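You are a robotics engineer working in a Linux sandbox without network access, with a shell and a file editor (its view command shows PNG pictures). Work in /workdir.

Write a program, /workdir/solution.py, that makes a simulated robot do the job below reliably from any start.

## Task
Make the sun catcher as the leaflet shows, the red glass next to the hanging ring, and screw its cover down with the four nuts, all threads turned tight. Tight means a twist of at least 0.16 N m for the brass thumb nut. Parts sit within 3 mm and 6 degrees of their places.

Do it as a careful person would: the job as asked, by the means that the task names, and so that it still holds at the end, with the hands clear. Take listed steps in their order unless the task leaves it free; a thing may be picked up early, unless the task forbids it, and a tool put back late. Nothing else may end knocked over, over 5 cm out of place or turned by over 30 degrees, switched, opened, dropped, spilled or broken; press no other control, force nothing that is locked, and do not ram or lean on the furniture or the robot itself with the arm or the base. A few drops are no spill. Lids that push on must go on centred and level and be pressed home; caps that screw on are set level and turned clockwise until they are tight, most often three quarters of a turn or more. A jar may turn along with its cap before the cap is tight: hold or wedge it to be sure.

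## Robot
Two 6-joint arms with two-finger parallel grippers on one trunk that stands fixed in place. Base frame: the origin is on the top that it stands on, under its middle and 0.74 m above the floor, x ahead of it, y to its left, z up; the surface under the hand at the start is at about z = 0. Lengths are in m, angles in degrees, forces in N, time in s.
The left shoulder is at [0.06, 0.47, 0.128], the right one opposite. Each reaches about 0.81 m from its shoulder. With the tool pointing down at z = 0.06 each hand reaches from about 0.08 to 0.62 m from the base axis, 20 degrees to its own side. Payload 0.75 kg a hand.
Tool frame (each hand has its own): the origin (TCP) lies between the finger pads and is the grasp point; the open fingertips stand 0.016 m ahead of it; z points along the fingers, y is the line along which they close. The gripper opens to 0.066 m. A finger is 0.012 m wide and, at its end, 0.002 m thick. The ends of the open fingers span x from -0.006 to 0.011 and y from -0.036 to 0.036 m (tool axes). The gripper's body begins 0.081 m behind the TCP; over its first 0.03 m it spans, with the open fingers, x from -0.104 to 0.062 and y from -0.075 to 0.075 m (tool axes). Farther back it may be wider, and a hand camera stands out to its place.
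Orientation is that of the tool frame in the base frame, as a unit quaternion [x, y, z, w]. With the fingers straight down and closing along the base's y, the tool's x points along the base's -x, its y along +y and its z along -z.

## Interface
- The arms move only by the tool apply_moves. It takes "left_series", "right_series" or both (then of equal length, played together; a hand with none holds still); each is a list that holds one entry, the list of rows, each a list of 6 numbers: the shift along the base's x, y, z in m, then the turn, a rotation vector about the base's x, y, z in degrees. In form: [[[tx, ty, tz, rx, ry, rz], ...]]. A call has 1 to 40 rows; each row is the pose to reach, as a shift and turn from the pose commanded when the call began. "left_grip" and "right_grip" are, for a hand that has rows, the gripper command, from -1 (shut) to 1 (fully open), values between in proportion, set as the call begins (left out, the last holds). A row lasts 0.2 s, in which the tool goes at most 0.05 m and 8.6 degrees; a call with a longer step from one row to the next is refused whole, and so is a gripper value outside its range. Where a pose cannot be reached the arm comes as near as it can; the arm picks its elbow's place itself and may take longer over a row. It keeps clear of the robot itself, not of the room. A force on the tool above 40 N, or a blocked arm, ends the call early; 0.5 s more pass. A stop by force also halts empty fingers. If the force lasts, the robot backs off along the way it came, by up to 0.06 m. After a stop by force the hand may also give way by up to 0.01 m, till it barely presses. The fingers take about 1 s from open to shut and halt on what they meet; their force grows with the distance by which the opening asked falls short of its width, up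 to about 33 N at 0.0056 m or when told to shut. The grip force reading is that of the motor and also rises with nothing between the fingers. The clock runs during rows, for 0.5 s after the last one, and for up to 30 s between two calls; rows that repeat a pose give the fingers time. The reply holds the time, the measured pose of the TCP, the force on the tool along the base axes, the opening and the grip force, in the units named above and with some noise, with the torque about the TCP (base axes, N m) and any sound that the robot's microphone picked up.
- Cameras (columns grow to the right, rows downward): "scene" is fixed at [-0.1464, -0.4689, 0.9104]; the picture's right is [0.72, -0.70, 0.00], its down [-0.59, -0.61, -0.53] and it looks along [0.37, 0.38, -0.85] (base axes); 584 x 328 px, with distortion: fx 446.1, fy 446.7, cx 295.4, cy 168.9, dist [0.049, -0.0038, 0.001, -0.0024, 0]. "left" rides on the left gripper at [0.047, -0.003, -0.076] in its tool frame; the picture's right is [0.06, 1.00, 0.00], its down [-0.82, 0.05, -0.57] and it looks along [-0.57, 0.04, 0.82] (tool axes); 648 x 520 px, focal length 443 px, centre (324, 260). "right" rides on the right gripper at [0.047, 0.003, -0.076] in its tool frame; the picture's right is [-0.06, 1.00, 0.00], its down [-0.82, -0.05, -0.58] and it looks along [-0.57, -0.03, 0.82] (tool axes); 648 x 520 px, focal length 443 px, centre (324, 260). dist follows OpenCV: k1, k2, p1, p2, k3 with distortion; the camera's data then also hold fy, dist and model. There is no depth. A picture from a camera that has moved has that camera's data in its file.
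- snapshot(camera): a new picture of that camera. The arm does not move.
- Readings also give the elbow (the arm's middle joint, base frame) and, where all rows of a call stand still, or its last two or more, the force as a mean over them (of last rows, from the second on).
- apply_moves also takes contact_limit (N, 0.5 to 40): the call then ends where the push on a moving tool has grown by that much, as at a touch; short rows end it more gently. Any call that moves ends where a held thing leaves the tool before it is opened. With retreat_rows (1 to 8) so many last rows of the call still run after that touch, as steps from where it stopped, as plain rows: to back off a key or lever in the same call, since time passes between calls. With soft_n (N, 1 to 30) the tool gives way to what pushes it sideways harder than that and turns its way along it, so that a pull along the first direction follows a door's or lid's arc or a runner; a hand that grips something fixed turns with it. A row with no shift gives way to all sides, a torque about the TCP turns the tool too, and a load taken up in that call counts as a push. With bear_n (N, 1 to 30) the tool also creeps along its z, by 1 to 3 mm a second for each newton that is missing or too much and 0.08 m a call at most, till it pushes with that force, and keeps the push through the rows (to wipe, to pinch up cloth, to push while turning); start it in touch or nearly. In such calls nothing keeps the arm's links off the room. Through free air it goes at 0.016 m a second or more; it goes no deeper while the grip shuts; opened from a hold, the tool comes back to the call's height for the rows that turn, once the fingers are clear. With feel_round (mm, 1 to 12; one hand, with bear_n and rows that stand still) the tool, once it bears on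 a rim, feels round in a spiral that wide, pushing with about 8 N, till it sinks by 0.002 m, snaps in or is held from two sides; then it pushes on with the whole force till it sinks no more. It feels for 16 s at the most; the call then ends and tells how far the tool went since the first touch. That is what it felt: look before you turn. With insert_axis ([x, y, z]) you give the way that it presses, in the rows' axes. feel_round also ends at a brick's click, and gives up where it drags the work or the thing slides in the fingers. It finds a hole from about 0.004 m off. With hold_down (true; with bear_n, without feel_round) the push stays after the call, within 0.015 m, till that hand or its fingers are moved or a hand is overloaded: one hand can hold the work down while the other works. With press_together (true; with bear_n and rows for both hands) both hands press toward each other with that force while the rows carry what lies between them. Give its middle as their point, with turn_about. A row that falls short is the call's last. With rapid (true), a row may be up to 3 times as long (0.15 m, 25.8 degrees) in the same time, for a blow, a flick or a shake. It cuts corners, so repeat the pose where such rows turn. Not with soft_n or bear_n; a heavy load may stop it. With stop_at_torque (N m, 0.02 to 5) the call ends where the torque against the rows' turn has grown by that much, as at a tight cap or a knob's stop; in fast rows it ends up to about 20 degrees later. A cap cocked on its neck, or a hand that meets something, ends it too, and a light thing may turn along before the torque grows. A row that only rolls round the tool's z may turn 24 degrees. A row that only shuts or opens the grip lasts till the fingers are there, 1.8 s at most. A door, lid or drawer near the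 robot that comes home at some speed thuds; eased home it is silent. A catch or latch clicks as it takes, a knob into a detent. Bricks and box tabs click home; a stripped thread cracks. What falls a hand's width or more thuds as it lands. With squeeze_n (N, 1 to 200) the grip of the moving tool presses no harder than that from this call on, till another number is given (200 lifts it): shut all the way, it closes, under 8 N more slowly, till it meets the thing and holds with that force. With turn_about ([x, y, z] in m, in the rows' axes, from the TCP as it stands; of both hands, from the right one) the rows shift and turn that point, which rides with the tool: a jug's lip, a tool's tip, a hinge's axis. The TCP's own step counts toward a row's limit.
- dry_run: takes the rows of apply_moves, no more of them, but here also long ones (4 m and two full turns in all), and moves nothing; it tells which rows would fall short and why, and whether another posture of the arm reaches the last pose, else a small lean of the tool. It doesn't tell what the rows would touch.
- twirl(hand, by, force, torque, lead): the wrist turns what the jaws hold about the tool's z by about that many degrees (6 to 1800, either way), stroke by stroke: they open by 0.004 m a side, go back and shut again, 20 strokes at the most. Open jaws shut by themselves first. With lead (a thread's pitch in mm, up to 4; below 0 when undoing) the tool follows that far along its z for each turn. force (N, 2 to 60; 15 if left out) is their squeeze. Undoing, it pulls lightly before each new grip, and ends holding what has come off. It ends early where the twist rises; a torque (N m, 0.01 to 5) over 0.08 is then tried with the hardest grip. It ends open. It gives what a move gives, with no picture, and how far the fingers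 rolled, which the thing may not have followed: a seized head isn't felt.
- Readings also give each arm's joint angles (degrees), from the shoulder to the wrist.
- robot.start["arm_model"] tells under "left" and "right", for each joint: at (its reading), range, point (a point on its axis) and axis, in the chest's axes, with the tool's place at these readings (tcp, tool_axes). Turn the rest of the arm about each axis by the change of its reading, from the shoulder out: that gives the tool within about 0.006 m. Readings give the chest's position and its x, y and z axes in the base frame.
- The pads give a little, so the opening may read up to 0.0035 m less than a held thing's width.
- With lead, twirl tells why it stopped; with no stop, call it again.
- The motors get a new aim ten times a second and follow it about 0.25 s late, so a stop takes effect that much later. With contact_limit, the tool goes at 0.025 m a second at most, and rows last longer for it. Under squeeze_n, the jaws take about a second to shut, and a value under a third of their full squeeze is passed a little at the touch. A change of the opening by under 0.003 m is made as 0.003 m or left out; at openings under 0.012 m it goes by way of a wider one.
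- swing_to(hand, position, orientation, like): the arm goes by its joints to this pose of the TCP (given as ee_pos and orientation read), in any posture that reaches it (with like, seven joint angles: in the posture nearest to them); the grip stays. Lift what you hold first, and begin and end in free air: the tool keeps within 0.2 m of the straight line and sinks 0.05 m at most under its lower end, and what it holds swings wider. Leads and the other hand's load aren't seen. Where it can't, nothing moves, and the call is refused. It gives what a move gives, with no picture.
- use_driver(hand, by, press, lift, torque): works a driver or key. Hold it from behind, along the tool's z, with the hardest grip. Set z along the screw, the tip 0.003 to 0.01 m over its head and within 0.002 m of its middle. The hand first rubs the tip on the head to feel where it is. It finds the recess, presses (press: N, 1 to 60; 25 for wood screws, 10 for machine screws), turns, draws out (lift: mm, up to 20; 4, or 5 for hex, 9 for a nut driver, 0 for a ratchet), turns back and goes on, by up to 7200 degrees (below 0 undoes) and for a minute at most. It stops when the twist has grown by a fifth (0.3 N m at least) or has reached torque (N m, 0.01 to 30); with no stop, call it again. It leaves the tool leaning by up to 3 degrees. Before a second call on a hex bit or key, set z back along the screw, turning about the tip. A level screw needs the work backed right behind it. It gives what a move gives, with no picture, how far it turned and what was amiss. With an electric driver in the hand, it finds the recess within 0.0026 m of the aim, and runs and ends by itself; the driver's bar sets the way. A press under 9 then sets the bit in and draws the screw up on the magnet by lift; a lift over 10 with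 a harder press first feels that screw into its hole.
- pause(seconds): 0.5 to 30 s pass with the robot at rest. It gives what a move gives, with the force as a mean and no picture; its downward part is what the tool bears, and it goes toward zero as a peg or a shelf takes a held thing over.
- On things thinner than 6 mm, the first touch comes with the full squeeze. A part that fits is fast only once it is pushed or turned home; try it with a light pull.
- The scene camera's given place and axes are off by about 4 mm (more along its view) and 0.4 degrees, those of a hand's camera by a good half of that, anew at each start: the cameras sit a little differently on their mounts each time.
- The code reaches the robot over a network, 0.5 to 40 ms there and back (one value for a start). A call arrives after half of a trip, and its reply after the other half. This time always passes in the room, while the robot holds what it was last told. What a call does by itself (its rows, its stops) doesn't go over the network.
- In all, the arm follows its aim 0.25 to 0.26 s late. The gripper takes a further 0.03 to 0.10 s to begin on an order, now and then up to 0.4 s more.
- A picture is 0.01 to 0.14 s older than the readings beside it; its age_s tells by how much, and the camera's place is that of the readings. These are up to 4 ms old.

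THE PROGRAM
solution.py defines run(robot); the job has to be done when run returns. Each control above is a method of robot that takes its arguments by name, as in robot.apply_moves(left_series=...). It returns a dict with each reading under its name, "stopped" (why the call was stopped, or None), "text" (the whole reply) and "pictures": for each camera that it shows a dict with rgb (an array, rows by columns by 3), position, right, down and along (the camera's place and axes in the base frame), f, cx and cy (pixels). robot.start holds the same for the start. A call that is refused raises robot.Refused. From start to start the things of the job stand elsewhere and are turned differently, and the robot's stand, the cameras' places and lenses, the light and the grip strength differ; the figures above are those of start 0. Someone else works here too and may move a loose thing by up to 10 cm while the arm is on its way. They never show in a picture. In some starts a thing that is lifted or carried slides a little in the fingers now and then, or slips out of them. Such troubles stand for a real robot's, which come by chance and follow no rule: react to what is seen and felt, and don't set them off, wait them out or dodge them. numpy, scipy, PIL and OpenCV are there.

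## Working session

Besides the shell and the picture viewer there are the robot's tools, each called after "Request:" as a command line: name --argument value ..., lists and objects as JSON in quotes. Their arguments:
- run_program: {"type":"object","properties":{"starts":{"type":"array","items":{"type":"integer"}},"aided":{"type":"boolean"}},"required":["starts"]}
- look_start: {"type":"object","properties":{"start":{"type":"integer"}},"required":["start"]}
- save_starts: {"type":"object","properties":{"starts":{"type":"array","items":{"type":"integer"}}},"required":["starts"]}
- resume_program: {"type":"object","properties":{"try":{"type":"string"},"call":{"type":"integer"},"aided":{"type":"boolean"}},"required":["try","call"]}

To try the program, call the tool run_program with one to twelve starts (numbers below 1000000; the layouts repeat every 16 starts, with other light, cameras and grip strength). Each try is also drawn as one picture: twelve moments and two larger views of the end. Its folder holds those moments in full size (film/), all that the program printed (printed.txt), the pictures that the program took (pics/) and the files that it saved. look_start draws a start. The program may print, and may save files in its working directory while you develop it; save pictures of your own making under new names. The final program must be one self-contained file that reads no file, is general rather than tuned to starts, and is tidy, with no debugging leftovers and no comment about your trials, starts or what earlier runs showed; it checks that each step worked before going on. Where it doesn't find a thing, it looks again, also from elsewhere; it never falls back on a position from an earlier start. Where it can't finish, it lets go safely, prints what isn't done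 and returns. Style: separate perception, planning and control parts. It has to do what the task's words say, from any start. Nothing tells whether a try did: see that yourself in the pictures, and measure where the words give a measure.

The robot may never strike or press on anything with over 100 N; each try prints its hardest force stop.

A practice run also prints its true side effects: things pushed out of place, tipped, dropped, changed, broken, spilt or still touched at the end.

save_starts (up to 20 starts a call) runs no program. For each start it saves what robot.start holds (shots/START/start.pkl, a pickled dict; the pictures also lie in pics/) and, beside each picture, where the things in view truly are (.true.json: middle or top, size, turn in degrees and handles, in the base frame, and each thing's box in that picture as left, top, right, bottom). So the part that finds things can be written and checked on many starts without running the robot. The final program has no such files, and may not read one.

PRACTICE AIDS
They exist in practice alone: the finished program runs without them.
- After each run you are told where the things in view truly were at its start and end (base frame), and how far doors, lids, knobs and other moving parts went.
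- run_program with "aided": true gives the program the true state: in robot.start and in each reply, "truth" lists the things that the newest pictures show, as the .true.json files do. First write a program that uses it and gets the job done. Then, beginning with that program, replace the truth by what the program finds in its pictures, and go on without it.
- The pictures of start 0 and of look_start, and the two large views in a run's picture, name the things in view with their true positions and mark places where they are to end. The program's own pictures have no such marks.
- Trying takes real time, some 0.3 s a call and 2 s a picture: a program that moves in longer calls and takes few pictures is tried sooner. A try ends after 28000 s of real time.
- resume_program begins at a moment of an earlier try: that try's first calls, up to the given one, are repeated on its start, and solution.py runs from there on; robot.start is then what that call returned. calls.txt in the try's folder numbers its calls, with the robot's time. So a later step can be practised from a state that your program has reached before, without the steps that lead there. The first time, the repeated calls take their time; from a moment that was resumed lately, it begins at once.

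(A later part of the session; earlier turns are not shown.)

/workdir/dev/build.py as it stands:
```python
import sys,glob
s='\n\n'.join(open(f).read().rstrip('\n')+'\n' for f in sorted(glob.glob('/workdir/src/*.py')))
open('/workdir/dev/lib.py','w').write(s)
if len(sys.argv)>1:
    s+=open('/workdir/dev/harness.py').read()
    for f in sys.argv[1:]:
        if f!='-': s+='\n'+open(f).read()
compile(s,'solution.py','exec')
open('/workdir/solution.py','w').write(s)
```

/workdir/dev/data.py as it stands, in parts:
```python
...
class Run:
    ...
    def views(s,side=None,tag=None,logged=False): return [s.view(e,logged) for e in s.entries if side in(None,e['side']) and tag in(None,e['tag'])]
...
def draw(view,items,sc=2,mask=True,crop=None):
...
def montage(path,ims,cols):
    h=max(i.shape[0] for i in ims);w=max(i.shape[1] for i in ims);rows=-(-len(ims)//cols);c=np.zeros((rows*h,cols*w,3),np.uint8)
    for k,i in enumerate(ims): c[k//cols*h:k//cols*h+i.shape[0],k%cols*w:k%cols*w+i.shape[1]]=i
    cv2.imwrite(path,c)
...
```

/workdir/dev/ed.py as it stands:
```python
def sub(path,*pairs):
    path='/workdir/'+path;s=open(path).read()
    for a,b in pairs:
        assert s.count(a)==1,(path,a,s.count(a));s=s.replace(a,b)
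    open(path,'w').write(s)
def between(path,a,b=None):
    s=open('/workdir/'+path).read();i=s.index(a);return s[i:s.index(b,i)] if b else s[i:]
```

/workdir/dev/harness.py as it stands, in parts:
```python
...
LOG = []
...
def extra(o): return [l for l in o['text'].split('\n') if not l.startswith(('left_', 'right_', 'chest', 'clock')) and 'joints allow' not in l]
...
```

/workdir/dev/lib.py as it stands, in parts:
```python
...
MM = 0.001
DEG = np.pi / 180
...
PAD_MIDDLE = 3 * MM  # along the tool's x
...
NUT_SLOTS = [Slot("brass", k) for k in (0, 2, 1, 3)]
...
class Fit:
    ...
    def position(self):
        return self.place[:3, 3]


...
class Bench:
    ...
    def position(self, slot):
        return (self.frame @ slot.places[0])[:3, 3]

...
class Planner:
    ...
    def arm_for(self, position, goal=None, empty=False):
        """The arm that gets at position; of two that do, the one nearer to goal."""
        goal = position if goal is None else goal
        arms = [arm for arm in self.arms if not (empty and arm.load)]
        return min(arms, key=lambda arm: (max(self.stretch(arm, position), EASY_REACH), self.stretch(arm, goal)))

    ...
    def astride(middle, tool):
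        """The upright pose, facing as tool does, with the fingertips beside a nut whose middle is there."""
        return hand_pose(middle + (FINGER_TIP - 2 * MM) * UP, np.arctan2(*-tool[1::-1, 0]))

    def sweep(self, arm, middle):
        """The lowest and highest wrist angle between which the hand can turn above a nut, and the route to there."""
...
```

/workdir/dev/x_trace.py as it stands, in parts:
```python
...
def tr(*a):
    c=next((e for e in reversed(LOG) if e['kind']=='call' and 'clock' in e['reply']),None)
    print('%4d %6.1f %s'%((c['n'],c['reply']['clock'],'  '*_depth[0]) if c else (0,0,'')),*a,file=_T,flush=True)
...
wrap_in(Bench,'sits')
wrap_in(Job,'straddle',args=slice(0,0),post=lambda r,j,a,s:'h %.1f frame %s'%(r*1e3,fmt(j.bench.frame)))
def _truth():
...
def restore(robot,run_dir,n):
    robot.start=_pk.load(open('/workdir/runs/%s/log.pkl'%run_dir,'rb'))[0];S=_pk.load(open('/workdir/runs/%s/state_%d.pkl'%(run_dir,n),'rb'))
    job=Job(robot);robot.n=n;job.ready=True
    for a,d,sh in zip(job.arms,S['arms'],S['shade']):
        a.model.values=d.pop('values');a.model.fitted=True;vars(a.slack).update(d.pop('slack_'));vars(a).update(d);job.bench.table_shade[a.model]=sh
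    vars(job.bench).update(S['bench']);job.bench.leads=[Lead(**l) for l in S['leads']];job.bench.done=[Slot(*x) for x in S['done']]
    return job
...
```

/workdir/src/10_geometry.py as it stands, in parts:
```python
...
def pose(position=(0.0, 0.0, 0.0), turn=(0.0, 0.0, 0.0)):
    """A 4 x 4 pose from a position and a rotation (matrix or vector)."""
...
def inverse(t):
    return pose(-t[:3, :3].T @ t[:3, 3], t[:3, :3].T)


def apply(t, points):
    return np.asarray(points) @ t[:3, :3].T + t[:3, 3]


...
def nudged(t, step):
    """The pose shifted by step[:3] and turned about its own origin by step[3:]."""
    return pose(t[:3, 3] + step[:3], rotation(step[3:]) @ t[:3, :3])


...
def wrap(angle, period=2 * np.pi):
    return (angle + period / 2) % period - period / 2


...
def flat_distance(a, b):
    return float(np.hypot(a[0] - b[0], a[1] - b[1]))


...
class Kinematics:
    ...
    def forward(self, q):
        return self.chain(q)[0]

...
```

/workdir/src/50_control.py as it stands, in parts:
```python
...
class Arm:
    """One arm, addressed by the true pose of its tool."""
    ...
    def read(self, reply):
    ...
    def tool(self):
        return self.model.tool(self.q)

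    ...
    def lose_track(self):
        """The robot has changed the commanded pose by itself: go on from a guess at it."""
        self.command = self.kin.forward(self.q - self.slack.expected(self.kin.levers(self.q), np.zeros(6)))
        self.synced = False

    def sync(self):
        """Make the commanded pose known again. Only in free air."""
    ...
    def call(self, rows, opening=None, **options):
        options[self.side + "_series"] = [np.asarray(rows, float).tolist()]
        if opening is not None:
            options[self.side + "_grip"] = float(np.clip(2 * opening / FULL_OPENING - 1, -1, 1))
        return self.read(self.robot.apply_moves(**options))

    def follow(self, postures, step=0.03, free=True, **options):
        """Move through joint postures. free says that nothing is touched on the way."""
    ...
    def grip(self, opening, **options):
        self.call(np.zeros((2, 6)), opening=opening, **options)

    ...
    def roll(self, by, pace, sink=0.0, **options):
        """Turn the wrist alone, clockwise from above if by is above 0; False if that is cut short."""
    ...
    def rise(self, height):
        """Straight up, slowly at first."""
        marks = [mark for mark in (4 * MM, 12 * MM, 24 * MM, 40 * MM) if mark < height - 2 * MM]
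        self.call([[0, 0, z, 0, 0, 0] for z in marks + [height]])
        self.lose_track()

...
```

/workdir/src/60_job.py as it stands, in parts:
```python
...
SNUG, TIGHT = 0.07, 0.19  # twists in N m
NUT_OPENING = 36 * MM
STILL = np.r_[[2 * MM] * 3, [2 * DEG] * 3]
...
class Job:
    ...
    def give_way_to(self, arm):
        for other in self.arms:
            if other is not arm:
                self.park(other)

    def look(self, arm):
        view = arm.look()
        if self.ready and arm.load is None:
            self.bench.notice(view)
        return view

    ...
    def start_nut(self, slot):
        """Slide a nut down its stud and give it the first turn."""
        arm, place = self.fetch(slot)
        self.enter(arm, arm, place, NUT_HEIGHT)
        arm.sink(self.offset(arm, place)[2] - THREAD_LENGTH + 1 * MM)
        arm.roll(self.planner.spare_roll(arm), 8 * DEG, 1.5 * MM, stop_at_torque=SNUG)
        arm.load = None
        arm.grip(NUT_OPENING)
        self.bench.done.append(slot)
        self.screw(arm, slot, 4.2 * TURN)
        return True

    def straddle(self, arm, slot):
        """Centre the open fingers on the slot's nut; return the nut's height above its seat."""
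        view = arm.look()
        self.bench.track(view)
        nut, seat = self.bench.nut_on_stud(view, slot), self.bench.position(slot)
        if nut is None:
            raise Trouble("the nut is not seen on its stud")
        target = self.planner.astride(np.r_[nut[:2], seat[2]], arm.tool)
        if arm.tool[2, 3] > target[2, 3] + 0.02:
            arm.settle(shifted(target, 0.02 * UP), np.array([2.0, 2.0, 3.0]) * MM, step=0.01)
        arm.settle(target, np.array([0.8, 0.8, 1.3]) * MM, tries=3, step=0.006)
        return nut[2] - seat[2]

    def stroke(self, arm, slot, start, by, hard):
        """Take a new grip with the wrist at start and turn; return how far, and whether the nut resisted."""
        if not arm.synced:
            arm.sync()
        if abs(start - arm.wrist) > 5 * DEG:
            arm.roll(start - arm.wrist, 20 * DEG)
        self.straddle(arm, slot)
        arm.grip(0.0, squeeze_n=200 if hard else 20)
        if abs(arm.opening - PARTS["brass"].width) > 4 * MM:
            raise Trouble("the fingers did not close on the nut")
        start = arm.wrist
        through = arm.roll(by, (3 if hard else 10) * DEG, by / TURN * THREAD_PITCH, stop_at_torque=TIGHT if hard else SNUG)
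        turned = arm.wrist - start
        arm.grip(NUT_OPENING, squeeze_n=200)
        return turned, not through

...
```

View /workdir/dev/a.png

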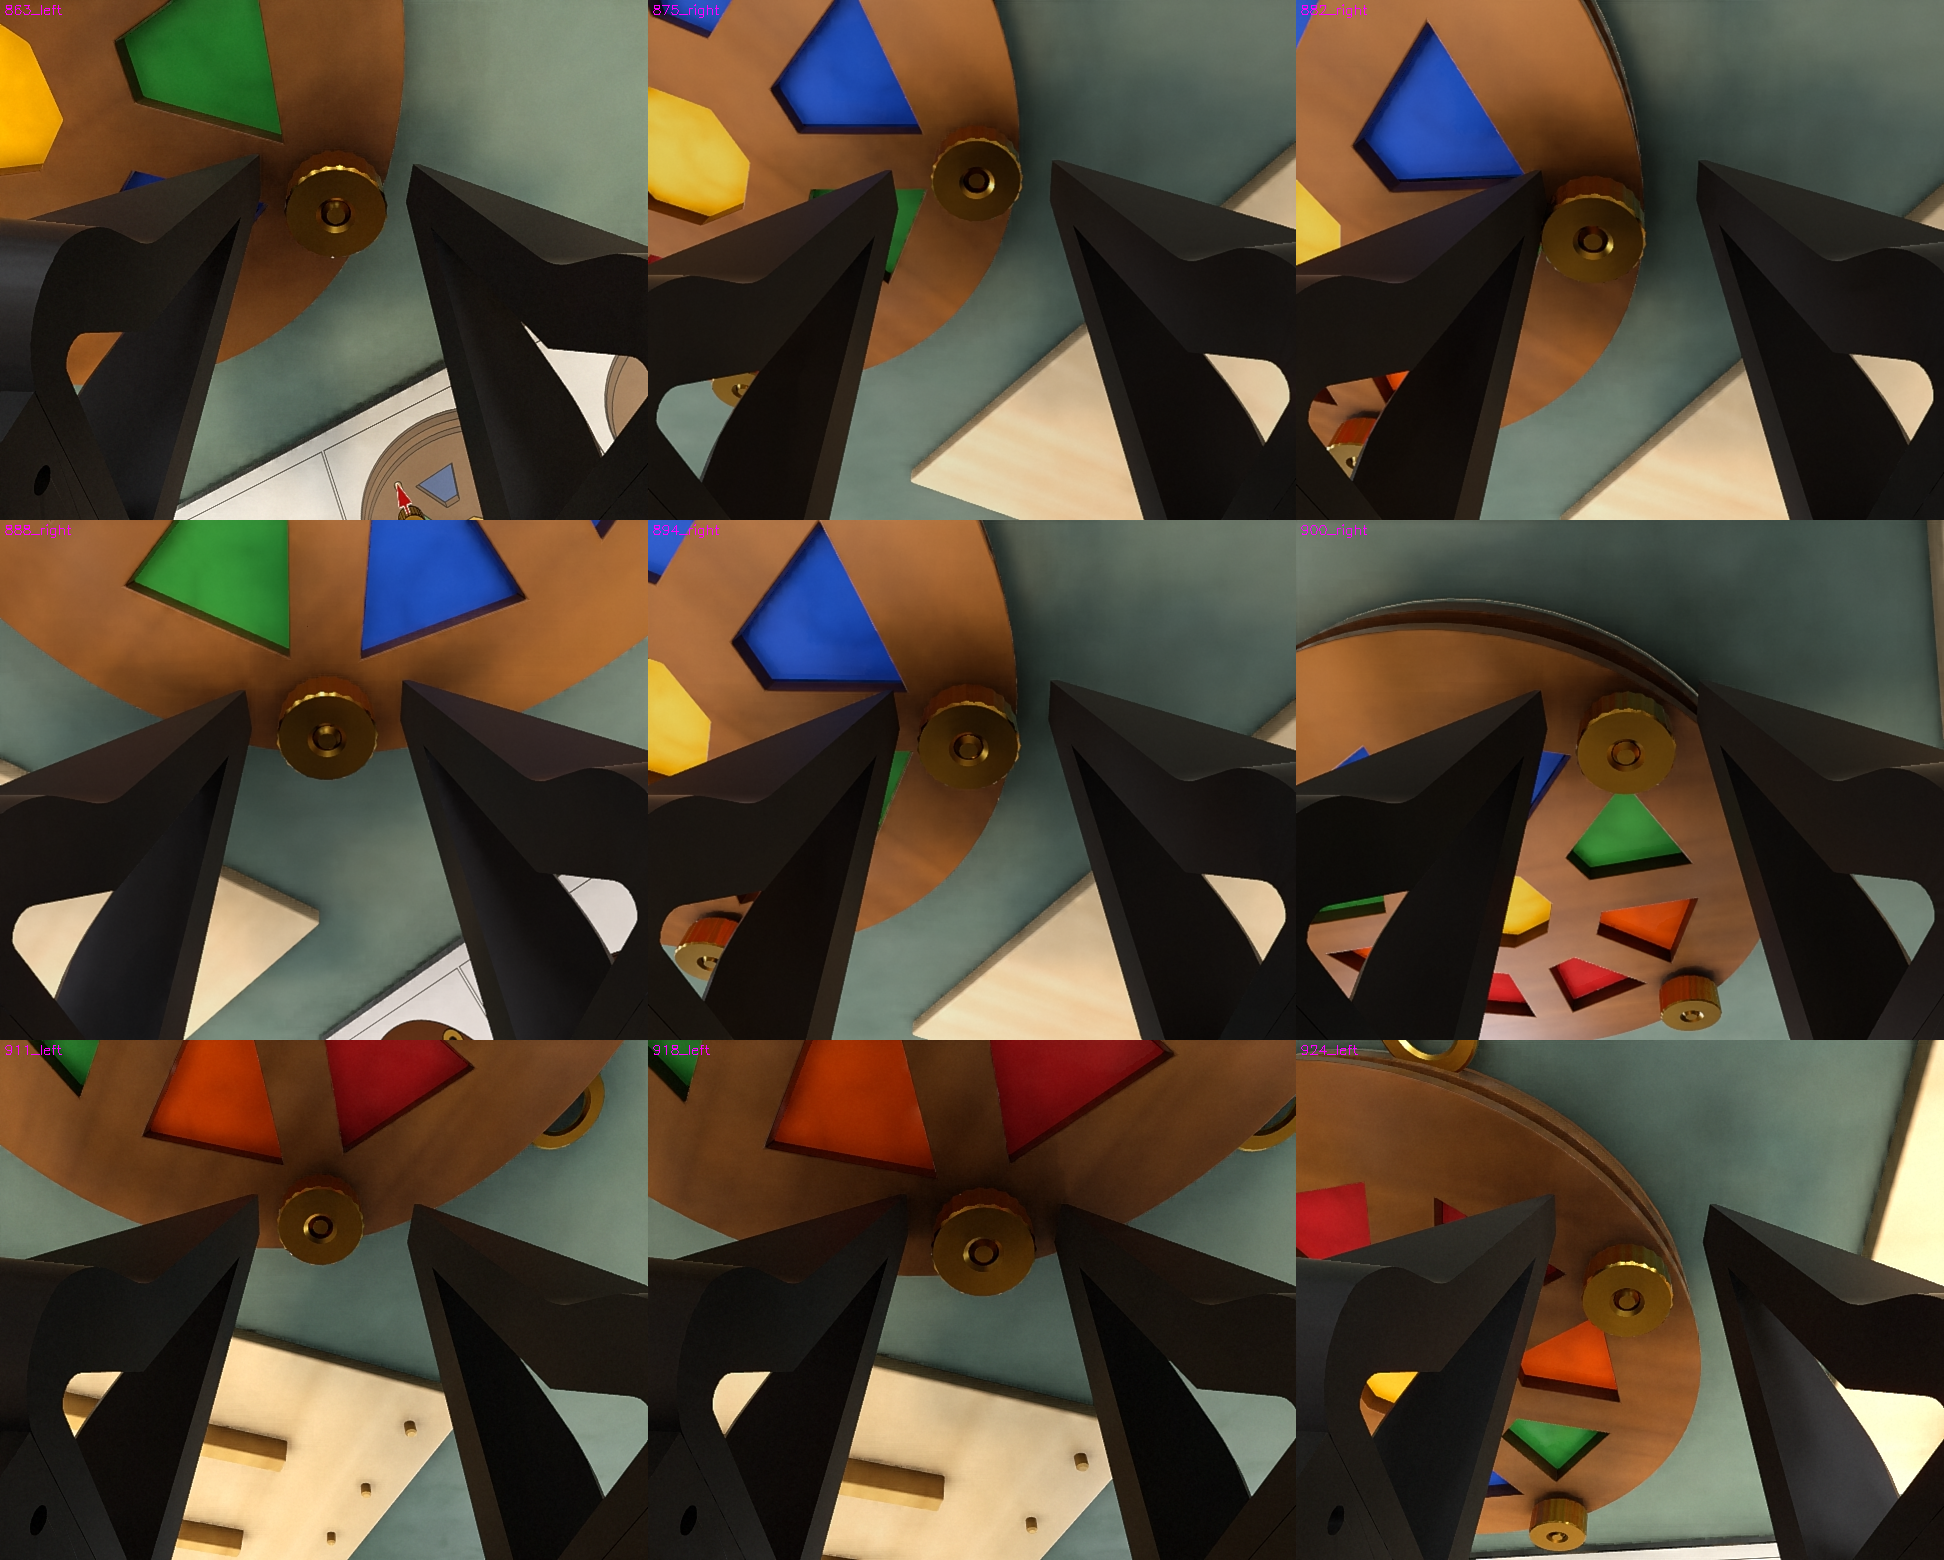

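```bash
cd /workdir && cat > /tmp/e.py <<'EOF'
import sys;sys.path.insert(0,'/workdir/dev')
from ed import *
sub('src/60_job.py',
('NUT_OPENING = 36 * MM','NUT_OPENING = 42 * MM'),
('def straddle(self, arm, slot):','def straddle(self, arm, slot, pad):'),
('target = self.planner.astride(np.r_[nut[:2], seat[2]], arm.tool)','target = self.planner.astride(np.r_[nut[:2], seat[2]], arm.tool) @ pose((-pad, 0, 0))'),
('''        self.straddle(arm, slot)
        arm.grip(0.0, squeeze_n=200 if hard else 20)''','''        self.straddle(arm, slot, PAD_MIDDLE if hard else 1 * MM)
        arm.grip(0.0)'''),
('arm.grip(NUT_OPENING, squeeze_n=200)','arm.grip(NUT_OPENING)'))
sub('dev/x_trace.py',('lambda r,j,a,s:','lambda r,j,a,s,*_:'))
EOF
python /tmp/e.py
cat > dev/x_res.py <<'EOF'
def experiment(robot):
    job=restore(robot,'019_start3',760)
    b=job.bench
    def nut(arm,s):
        arm.look();T=LOG[-1]['truth'];p=b.position(s)
        n=min((t for t in T if 'nut' in t['name']),key=lambda t:flat_distance(t['centre'],p));c=[t for t in T if 'cover' in t['name']][0]
        return n['yaw'],'nut %s y%.0f cover y%.0f z%.0f tool-nut %s'%((np.array(n['centre'])*1e3).round(),n['yaw'],c['yaw'],c['centre'][2]*1e3,(apply(inverse(arm.tool),n['centre'])*1e3).round(0))
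    def tw(arm): return arm.torque@arm.kin.forward(arm.q)[:3,2]*-1
    def go(s,snug):
        arm=job.planner.arm_for(b.position(s));job.give_way_to(arm)
        (low,high),route=job.planner.sweep(arm,b.position(s));arm.follow(route,opening=NUT_OPENING)
        for _ in range(4*snug):
            if job.stroke(arm,s,low,high-low,False)[1]: break
        return arm
    def regrip(arm,s,pad=3*MM):
        if not arm.synced: arm.sync()
        if arm.wrist>30*DEG: arm.roll(-60*DEG-arm.wrist,20*DEG)
        job.straddle(arm,s,pad);arm.grip(0.0);tr(' gripped',nut(arm,s)[1],'T %.2f'%tw(arm))
    plain=Arm.roll.__closure__
    def step(arm,by):
        whole=np.r_[0,0,0,arm.command[:3,2]*by*DEG];arm.call([np.r_[0,0,0,np.degrees(whole[3:])]]);arm.command=nudged(arm.command,whole)
    def fine(arm,s,by=3,n=9):
        regrip(arm,s);y0=nut(arm,s)[0];still=0
        for i in range(n):
            ts=[]
            for k in range(3): step(arm,by);ts.append(tw(arm))
            arm.call(np.zeros((1,6)));ts.append(tw(arm))
            y,txt=nut(arm,s);tr('  fine w %.0f'%(arm.wrist/DEG),np.round(ts,2),txt,extra(arm.reply))
            still=still+1 if abs(wrap(y-y0,360))<3 else 0;y0=y
            if still>=2: break
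        arm.grip(NUT_OPENING)
    def part(f):
        try: f()
        except Exception as e: tr('EXC',repr(e))
        for a in job.arms:
            if a.tool[2,3]<.07: a.grip(NUT_OPENING);a.rise(.04)
    A,C,B,D=NUT_SLOTS
    def p1(s):
        arm=go(s,1);fine(arm,s)
    def p2():
        arm=go(B,1)
        for th in (.10,.13,.16,.19,.22):
            regrip(arm,B);w=arm.wrist;arm.roll(40*DEG,2*DEG,stop_at_torque=th);tr(' th',th,'went %.0f'%((arm.wrist-w)/DEG));arm.grip(NUT_OPENING)
        tr(nut(arm,B)[1])
    def p3():
        arm=go(D,1);regrip(arm,D,1*MM)
        r=arm.read(robot.twirl(hand=arm.side,by=90,force=30,torque=.2,lead=1));arm.lose_track();tr('twirl',extra(r),'w %.0f'%(arm.wrist/DEG),nut(arm,D)[1])
        arm.grip(NUT_OPENING);fine(arm,D,n=5)
    def p4():
        arm=go(A,0);fine(arm,A,n=5);fine(arm,A,-2,5)
    for f in (lambda:p1(A),lambda:p1(C),p2,p3,p4): part(f)
EOF
python dev/build.py dev/x_trace.py dev/x_res.py
```

```text
(no output)
```

Request:
resume_program --try "019_start3" --call 760 --aided true

```text
start 3: the program ran to its end; ended at 1425 s after 163 calls; force stops 0; side effects: none; picture: runs/020_start3/film.png
truly, at the start (base frame, m): round pocket frame middle [0.296, 0.014, 0.02], turned 75.0 degrees; amber glass sun middle [0.287, -0.37, 0.014], turned -134.0 degrees; orange glass wedge middle [0.426, -0.273, 0.013], turned 9.0 degrees; red glass wedge middle [0.395, -0.368, 0.013], turned 158.0 degrees; red glass wedge middle [-0.001, -0.159, 0.009], turned 107.0 degrees; orange glass wedge middle [0.369, -0.25, 0.017], turned -2.0 degrees; green glass wedge middle [0.101, -0.17, 0.009], turned 150.0 degrees; blue glass wedge middle [0.307, -0.237, 0.017], turned 13.0 degrees; blue glass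 wedge middle [0.158, -0.342, 0.017], turned -152.0 degrees; green glass wedge middle [0.424, -0.171, 0.013], turned -104.0 degrees; fretted cover middle [0.313, 0.26, 0.023], turned -90.0 degrees; brass thumb nut middle [0.125, 0.31, 0.007], turned 103.0 degrees; brass thumb nut middle [0.031, 0.214, 0.007], turned -59.0 degrees; brass thumb nut middle [0.025, 0.167, 0.007], turned 148.0 degrees; sun catcher leaflet middle [0.565, -0.025, 0.133], turned -88.0 degrees; slab glass board middle [0.285, -0.25, 0.004], turned -90.0 degrees
truly, at the end (base frame, m): round pocket frame middle [0.268, 0.027, 0.02], turned 72.0 degrees; amber glass sun middle [0.277, 0.023, 0.012], turned -85.0 degrees; orange glass wedge middle [0.274, 0.075, 0.012], turned 95.0 degrees; red glass wedge middle [0.239, 0.058, 0.012], turned 140.0 degrees; red glass wedge middle [0.227, 0.019, 0.012], turned -175.0 degrees; orange glass wedge middle [0.245, -0.016, 0.012], turned -131.0 degrees; green glass wedge middle [0.311, 0.063, 0.012], turned 50.0 degrees; blue glass wedge middle [0.329, 0.028, 0.012], turned 5.0 degrees; blue glass wedge middle [0.318, -0.009, 0.012], turned -40.0 degrees; green glass wedge middle [0.282, -0.028, 0.012], turned -86.0 degrees; fretted cover middle [0.278, 0.024, 0.024], turned -108.0 degrees; brass thumb nut middle [0.24, 0.097, 0.035], turned -10.0 degrees; brass thumb nut middle [0.204, -0.014, 0.033], turned 151.0 degrees; brass thumb nut middle [0.316, -0.05, 0.034], turned -71.0 degrees; fretwork board middle [0.285, 0.26, 0.01], turned -90.0 degrees; slab glass board middle [0.285, -0.25, 0.004], turned -90.0 degrees
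```

```bash
cd /workdir && grep -v -e 'settle' -e 'grip [LR]' -e refit -e 'True q6 -' -e track runs/020_start3/trace.txt | sed -e 's/stopped in row \([0-9]*\) ([a-z]* hand): /ROW\1 /; s/; the commanded pose is now the measured one//; s/the torque grew by the amount asked/TQ/; s/ t0//g; s/ ver .*//' | cut -c1-230; tail -5 runs/020_start3/printed.txt
```

```text
 768 1231.6  straddle  -> h 2.1 frame [302 12 12 y169 t1] 
 770 1244.7  roll  -> 330 True q6 165 Tz 0.18 gf 34 
 774 1251.0  straddle  -> h 1.8 frame [298 12 12 y170 t1] 
 776 1258.2  roll  -> 330 False q6 26 Tz -0.17 gf 33 ROW21 TQ
 780 1261.0  straddle  -> h 0.5 frame [296 9 13 y168 t1] 
 781 1262.3   gripped nut [230. -36.  33.] y178 cover y-102 z25 tool-nut [ 0. -1. 15.] T 0.05
 787 1265.5    fine w 34 [0.28 0.33 0.37 0.26] nut [230. -36.  33.] y171 cover y-102 z25 tool-nut [ 0. -1. 15.] []
 792 1268.4    fine w 43 [0.35 0.43 0.35 0.26] nut [230. -35.  33.] y165 cover y-102 z25 tool-nut [ 0. -0. 15.] []
 797 1271.3    fine w 52 [0.33 0.36 0.37 0.31] nut [230. -35.  33.] y161 cover y-102 z25 tool-nut [ 1.  0. 15.] []
 802 1274.4    fine w 61 [0.36 0.41 0.33 0.31] nut [230. -35.  33.] y158 cover y-102 z25 tool-nut [ 2.  1. 15.] []
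 807 1277.3    fine w 70 [0.27 0.26 0.06 0.03] nut [230. -35.  33.] y158 cover y-103 z24 tool-nut [ 4.  1. 15.] []
 812 1280.3    fine w 79 [0.31 0.42 0.47 0.28] nut [229. -34.  33.] y156 cover y-103 z24 tool-nut [ 5.  1. 15.] []
 825 1297.1  straddle  -> h 1.3 frame [296 12 13 y167] 
 827 1311.7  roll  -> 330 True q6 165 Tz 0.24 gf 34 
 831 1317.8  straddle  -> h 1.6 frame [297 10 13 y167] 
 833 1323.9  roll  -> 330 False q6 -81 Tz -0.24 gf 33 ROW10 TQ
 839 1328.3  straddle  -> h 1.1 frame [297 12 13 y166] 
 840 1329.7   gripped nut [369.  54.  34.] y125 cover y-104 z24 tool-nut [ 2. -2. 14.] T -0.02
 846 1332.6    fine w -73 [0.21 0.31 0.3  0.21] nut [369.  54.  34.] y117 cover y-104 z24 tool-nut [ 2. -2. 14.] []
 851 1335.5    fine w -63 [0.32 0.27 0.31 0.2 ] nut [369.  55.  34.] y108 cover y-104 z24 tool-nut [ 1. -1. 14.] []
 856 1338.4    fine w -55 [0.3  0.25 0.3  0.24] nut [369.  55.  34.] y99 cover y-103 z24 tool-nut [ 1. -1. 14.] []
 861 1341.3    fine w -46 [0.28 0.25 0.24 0.21] nut [369.  55.  34.] y90 cover y-103 z24 tool-nut [ 1. -1. 14.] []
 866 1344.2    fine w -37 [0.29 0.26 0.25 0.24] nut [369.  56.  34.] y81 cover y-103 z24 tool-nut [ 1.  0. 14.] []
 871 1347.1    fine w -28 [0.27 0.32 0.27 0.22] nut [369.  56.  34.] y72 cover y-103 z24 tool-nut [ 1.  1. 14.] []
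 876 1350.0    fine w -19 [0.28 0.26 0.31 0.25] nut [369.  56.  34.] y63 cover y-103 z24 tool-nut [ 1.  1. 14.] []
 881 1352.9    fine w -10 [0.3  0.32 0.31 0.25] nut [369.  56.  33.] y54 cover y-103 z24 tool-nut [ 2.  1. 15.] []
 886 1355.8    fine w -1 [0.29 0.28 0.24 0.23] nut [369.  56.  33.] y47 cover y-103 z24 tool-nut [ 2.  1. 15.] []
 898 1372.9  straddle  -> h 3.6 frame [295 10 11 y167] 
 900 1384.3  roll  -> 330 True q6 165 Tz 0.10 gf 33 
 902 1389.4  !! straddle the nut is not seen on its stud
 902 1389.4  EXC Trouble('the nut is not seen on its stud')
 911 1405.7  !! straddle the nut is not seen on its stud
 911 1405.7  EXC Trouble('the nut is not seen on its stud')
 920 1422.4  !! straddle the nut is not seen on its stud
 920 1422.4  EXC Trouble('the nut is not seen on its stud')
```

```bash
cd /workdir
cat > /tmp/a.py <<'EOF'
import sys;sys.path.insert(0,'/workdir/dev')
from data import *
R=Run('020_start3')
for e in R.log:
    if e['kind']=='call' and 889<=e['n']<=904 and 'right_joint angles' in e['reply']:
        r=e['reply'];a=e['args'];print(e['n'],e['name'],r['clock'],r['right_joint angles'],r['right_ee_pos'],r['right_grip_width'],r['right_wrist_force'],r['stopped'],len(a.get('right_series',[[]])[0]),np.array(a.get('right_series',[[[0]]])[0][-1])*([1e3]*3+[1]*3 if 'right_series' in a else 1),[l for l in r['text'].split('\n') if not l.startswith(('left_','right_','chest','clock'))])
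V=R.views(logged=True)[-4:]
for v in V: print(v.file,[(t['centre'],t['yaw']) for t in v.entry['truth'] if 'cover' in t['name']])
montage('dev/a.png',[draw(v,[],sc=1,mask=False) for v in V],2)
EOF
python /tmp/a.py; awk '$1>=887' runs/020_start3/trace.txt | cut -c1-200
```

```text
889 apply_moves 1358.0 [27.4, -15.7, 0.0, 117.8, 2.6, 77.5, -7.1] [0.2965, -0.3373, 0.1706] 0.0423 [0.7, 0.1, 0.2] None 0 [0] ["left joints allow a turn about the tool's z of: [170.0, -170.0]"]
890 apply_moves 1359.4 [27.4, -15.7, 0.0, 117.8, 2.6, 77.5, -7.1] [0.2965, -0.3373, 0.1706] 0.0423 [0.1, 0.9, -0.5] None 0 [0] ["left joints allow a turn about the tool's z of: [170.0, -170.0]"]
892 swing_to 1360.2 [27.4, -15.7, 0.0, 117.8, 2.6, 77.5, -7.1] [0.2965, -0.3373, 0.1706] 0.0423 [0.4, 0.8, -0.2] None 0 [0] []
893 apply_moves 1363.7 [27.4, -15.7, 0.0, 117.8, 2.6, 77.5, -7.1] [0.2965, -0.3373, 0.1706] 0.0423 [-0.3, -1.0, -0.8] None 0 [0] ["left joints allow a turn about the tool's z of: [160.0, -180.0]"]
895 apply_moves 1370.0 [53.9, 29.8, 0.0, 77.5, 2.5, 72.1, -159.2] [0.3411, -0.0695, 0.0695] 0.0423 [-6.7, -9.6, -1.2] None 28 [ 43.82 272.93 -96.02   1.26  -9.1  178.79] ["right joints allow a turn about the tool's z of: [330.0, -10.0]"]
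896 apply_moves 1371.3 [54.9, 31.7, 0.0, 74.9, 2.4, 72.8, -164.7] [0.3396, -0.0582, 0.0662] 0.0423 [-7.3, -10.8, -0.2] None 4 [-2.22 10.88 -3.35  0.1  -0.28  6.37] ["right joints allow a turn about the tool's z of: [340.0, -10.0]"]
898 apply_moves 1372.9 [54.9, 32.8, 0.0, 77.0, 2.4, 69.5, -164.6] [0.3399, -0.0586, 0.0466] 0.0423 [-2.0, 0.1, 3.1] None 5 [  2.94  -5.89 -24.16  -0.54   0.44  -1.  ] ["right joints allow a turn about the tool's z of: [340.0, -10.0]"]
899 apply_moves 1374.2 [54.8, 32.9, 0.0, 77.0, 2.5, 69.5, -164.6] [0.3401, -0.0593, 0.0456] 0.0212 [-1.7, -2.1, 3.5] None 2 [0. 0. 0. 0. 0. 0.] ["right joints allow a turn about the tool's z of: [340.0, -10.0]"]
900 apply_moves 1384.3 [54.5, 33.2, 0.0, 76.7, 2.9, 70.2, 164.8] [0.3401, -0.0611, 0.0448] 0.0214 [0.1, 0.3, 6.0] None 34 [  -0.     -0.     -0.92   -7.98   13.38 -329.63] ["right joints allow a turn about the tool's z of: [10.0, -340.0]"]
901 apply_moves 1385.5 [54.3, 33.2, 0.0, 76.9, 2.7, 69.3, 164.9] [0.3439, -0.0606, 0.044] 0.0423 [0.0, -2.5, 3.5] None 2 [0. 0. 0. 0. 0. 0.] ["right joints allow a turn about the tool's z of: [10.0, -340.0]"]
902 apply_moves 1389.4 [53.5, 33.3, 0.0, 77.0, 2.1, 69.4, -163.8] [0.3502, -0.0666, 0.0423] 0.0421 [-1.3, -5.2, 0.9] None 17 [ -0.    -0.    -0.     7.98 -13.37 329.52] ["right joints allow a turn about the tool's z of: [340.0, -10.0]"]
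904 apply_moves 1390.4 [53.5, 33.3, 0.0, 77.0, 2.1, 69.5, -164.1] [0.3499, -0.0667, 0.0422] 0.0421 [-0.3, -3.9, 1.5] None 2 [0. 0. 0. 0. 0. 0.] ["right joints allow a turn about the tool's z of: [340.0, -10.0]"]
957_right.png [([0.299, 0.012, 0.024], -103.0)]
963_right.png [([0.278, 0.024, 0.024], -108.0)]
972_left.png [([0.278, 0.024, 0.024], -108.0)]
982_right.png [([0.278, 0.024, 0.024], -108.0)]
 888 1357.1  grip L 0.042 -> 41.8 
 889 1358.0  grip L 0.042 -> 41.8 
 896 1371.3  track #957 True <-1.5 -1.2 -1.4|0.4 -0.1 1.2>
 896 1371.3  refit #957 -> <-1.1 -1.4 0.6|0.8 -0.6 0.1> s0.88 v1.00 
 898 1372.9  settle R -> True [-0.3 -0.6  0.8] 
 898 1372.9  straddle  -> h 3.6 frame [295 10 11 y167 t0] 
 899 1374.2  grip R 0.000 -> 21.2 
 900 1384.3  roll  -> 330 True q6 165 Tz 0.10 gf 33  ver [299  12  24] y-103 t0 nut [229 -33  33] y156 t0 nut [369  56  33] y47 t0 nut [343 -59  35] y-95 t0 
 901 1385.5  grip R 0.042 -> 42.3 
 902 1389.4  roll  -> -330 True q6 -164 Tz -0.04 gf 0   
 902 1389.4  track #963 False <0.0 0.0 0.0|0.0 0.0 0.0>
 902 1389.4  refit #963 -> <0.4 -1.2 4.5|0.0 -0.6 0.1> s0.10 v0.76 
 902 1389.4  !! straddle the nut is not seen on its stud
 902 1389.4  EXC Trouble('the nut is not seen on its stud')
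 904 1390.4  grip R 0.042 -> 42.1 
 911 1405.7  track #972 False <0.0 0.0 0.0|0.0 0.0 0.0>
 911 1405.7  refit #972 -> <1.0 -1.6 -0.2|0.2 0.4 -0.2> s0.18 v1.00 
 911 1405.7  !! straddle the nut is not seen on its stud
 911 1405.7  EXC Trouble('the nut is not seen on its stud')
 913 1406.7  grip L 0.042 -> 41.8 
 920 1422.4  track #982 False <0.0 0.0 0.0|0.0 0.0 0.0>
 920 1422.4  refit #982 -> <-2.7 -1.1 3.5|-0.1 0.1 0.0> s0.12 v1.00 
 920 1422.4  !! straddle the nut is not seen on its stud
 920 1422.4  EXC Trouble('the nut is not seen on its stud')
 922 1423.4  grip R 0.042 -> 42.5 
```

View /workdir/dev/a.png

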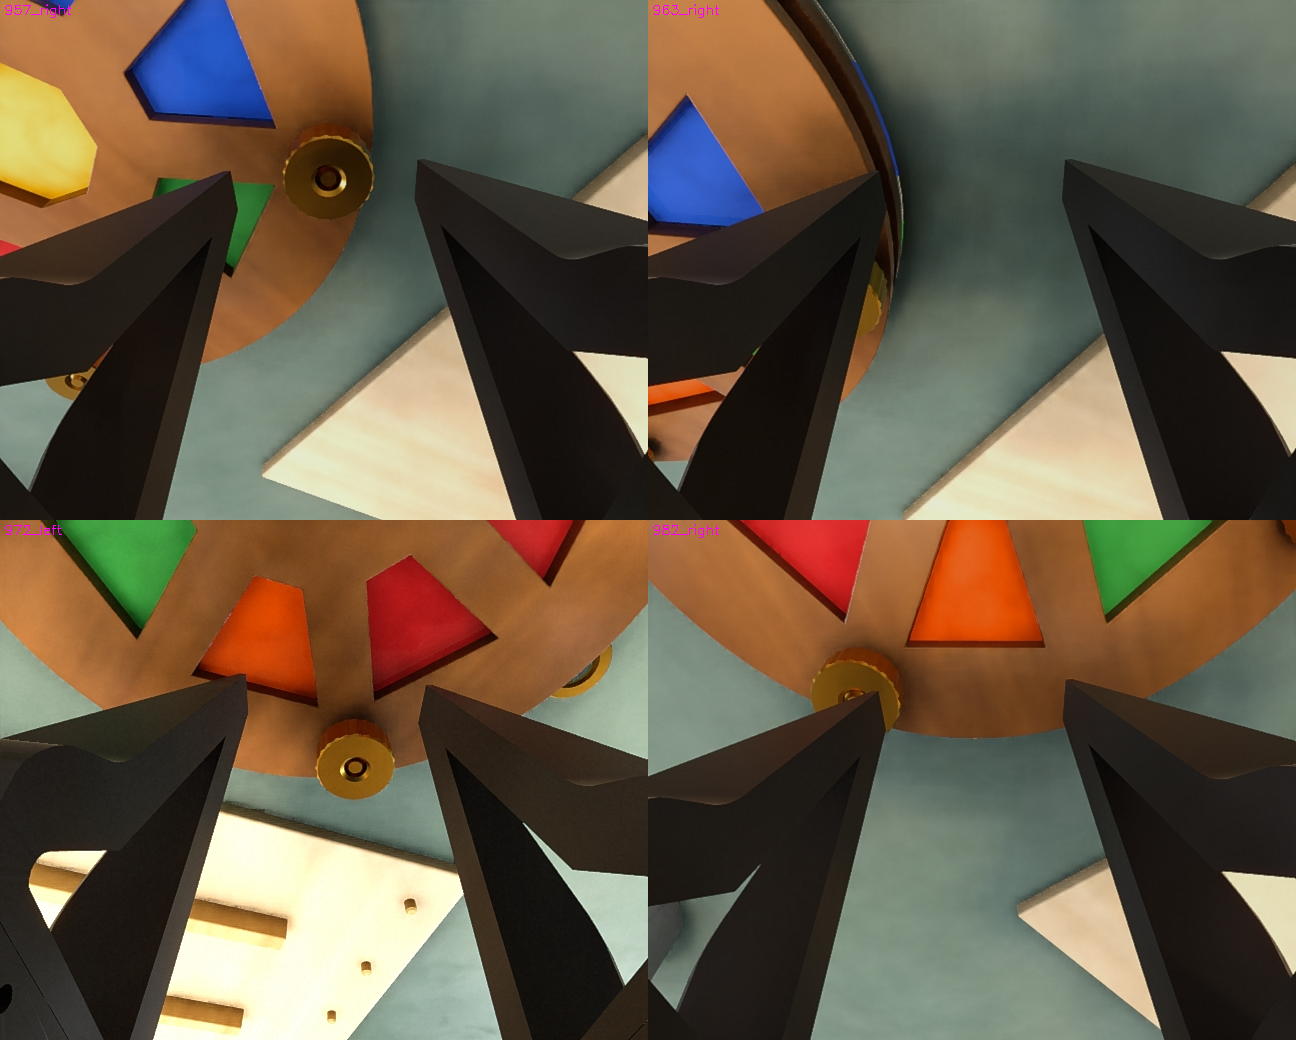

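```bash
cd /workdir; ls; ls src dev; wc -l src/*.py
```

```text
dev
pics
runs
shots
solution.py
src
start0
dev:
a.png
an1.py
an2.py
an3.py
an4.py
an5.py
an6.py
b.png
base0.py
bev0.py
build.py
c.png
cal0.pkl
cal0.py
cal1.py
cal2.pkl
cal2.py
cal3.py
col0.py
cover.pkl
cover.png
d.png
data.py
ed.py
fing0.py
fing1.py
fing2.py
frameL.pkl
frameL.png
frameR.pkl
frameR.png
geo0.py
grid.py
harness.py
ih0.py
ih1.py
kin0.py
lib.py
m0.png
m1.png
m2.png
m3.png
meas0.py
meas1.py
mont.py
plot.py
proto.py
reach0.py
sl0.py
sol0.py
tab0.py
tab1.py
tab2.py
x_data.py
x_ins.py
x_res.py
x_trace.py

src:
00_head.py
10_geometry.py
20_shapes.py
30_perception.py
35_bench.py
40_planning.py
50_control.py
60_job.py
   23 src/00_head.py
  169 src/10_geometry.py
  204 src/20_shapes.py
  444 src/30_perception.py
  127 src/35_bench.py
  294 src/40_planning.py
  243 src/50_control.py
  459 src/60_job.py
 1963 total
```

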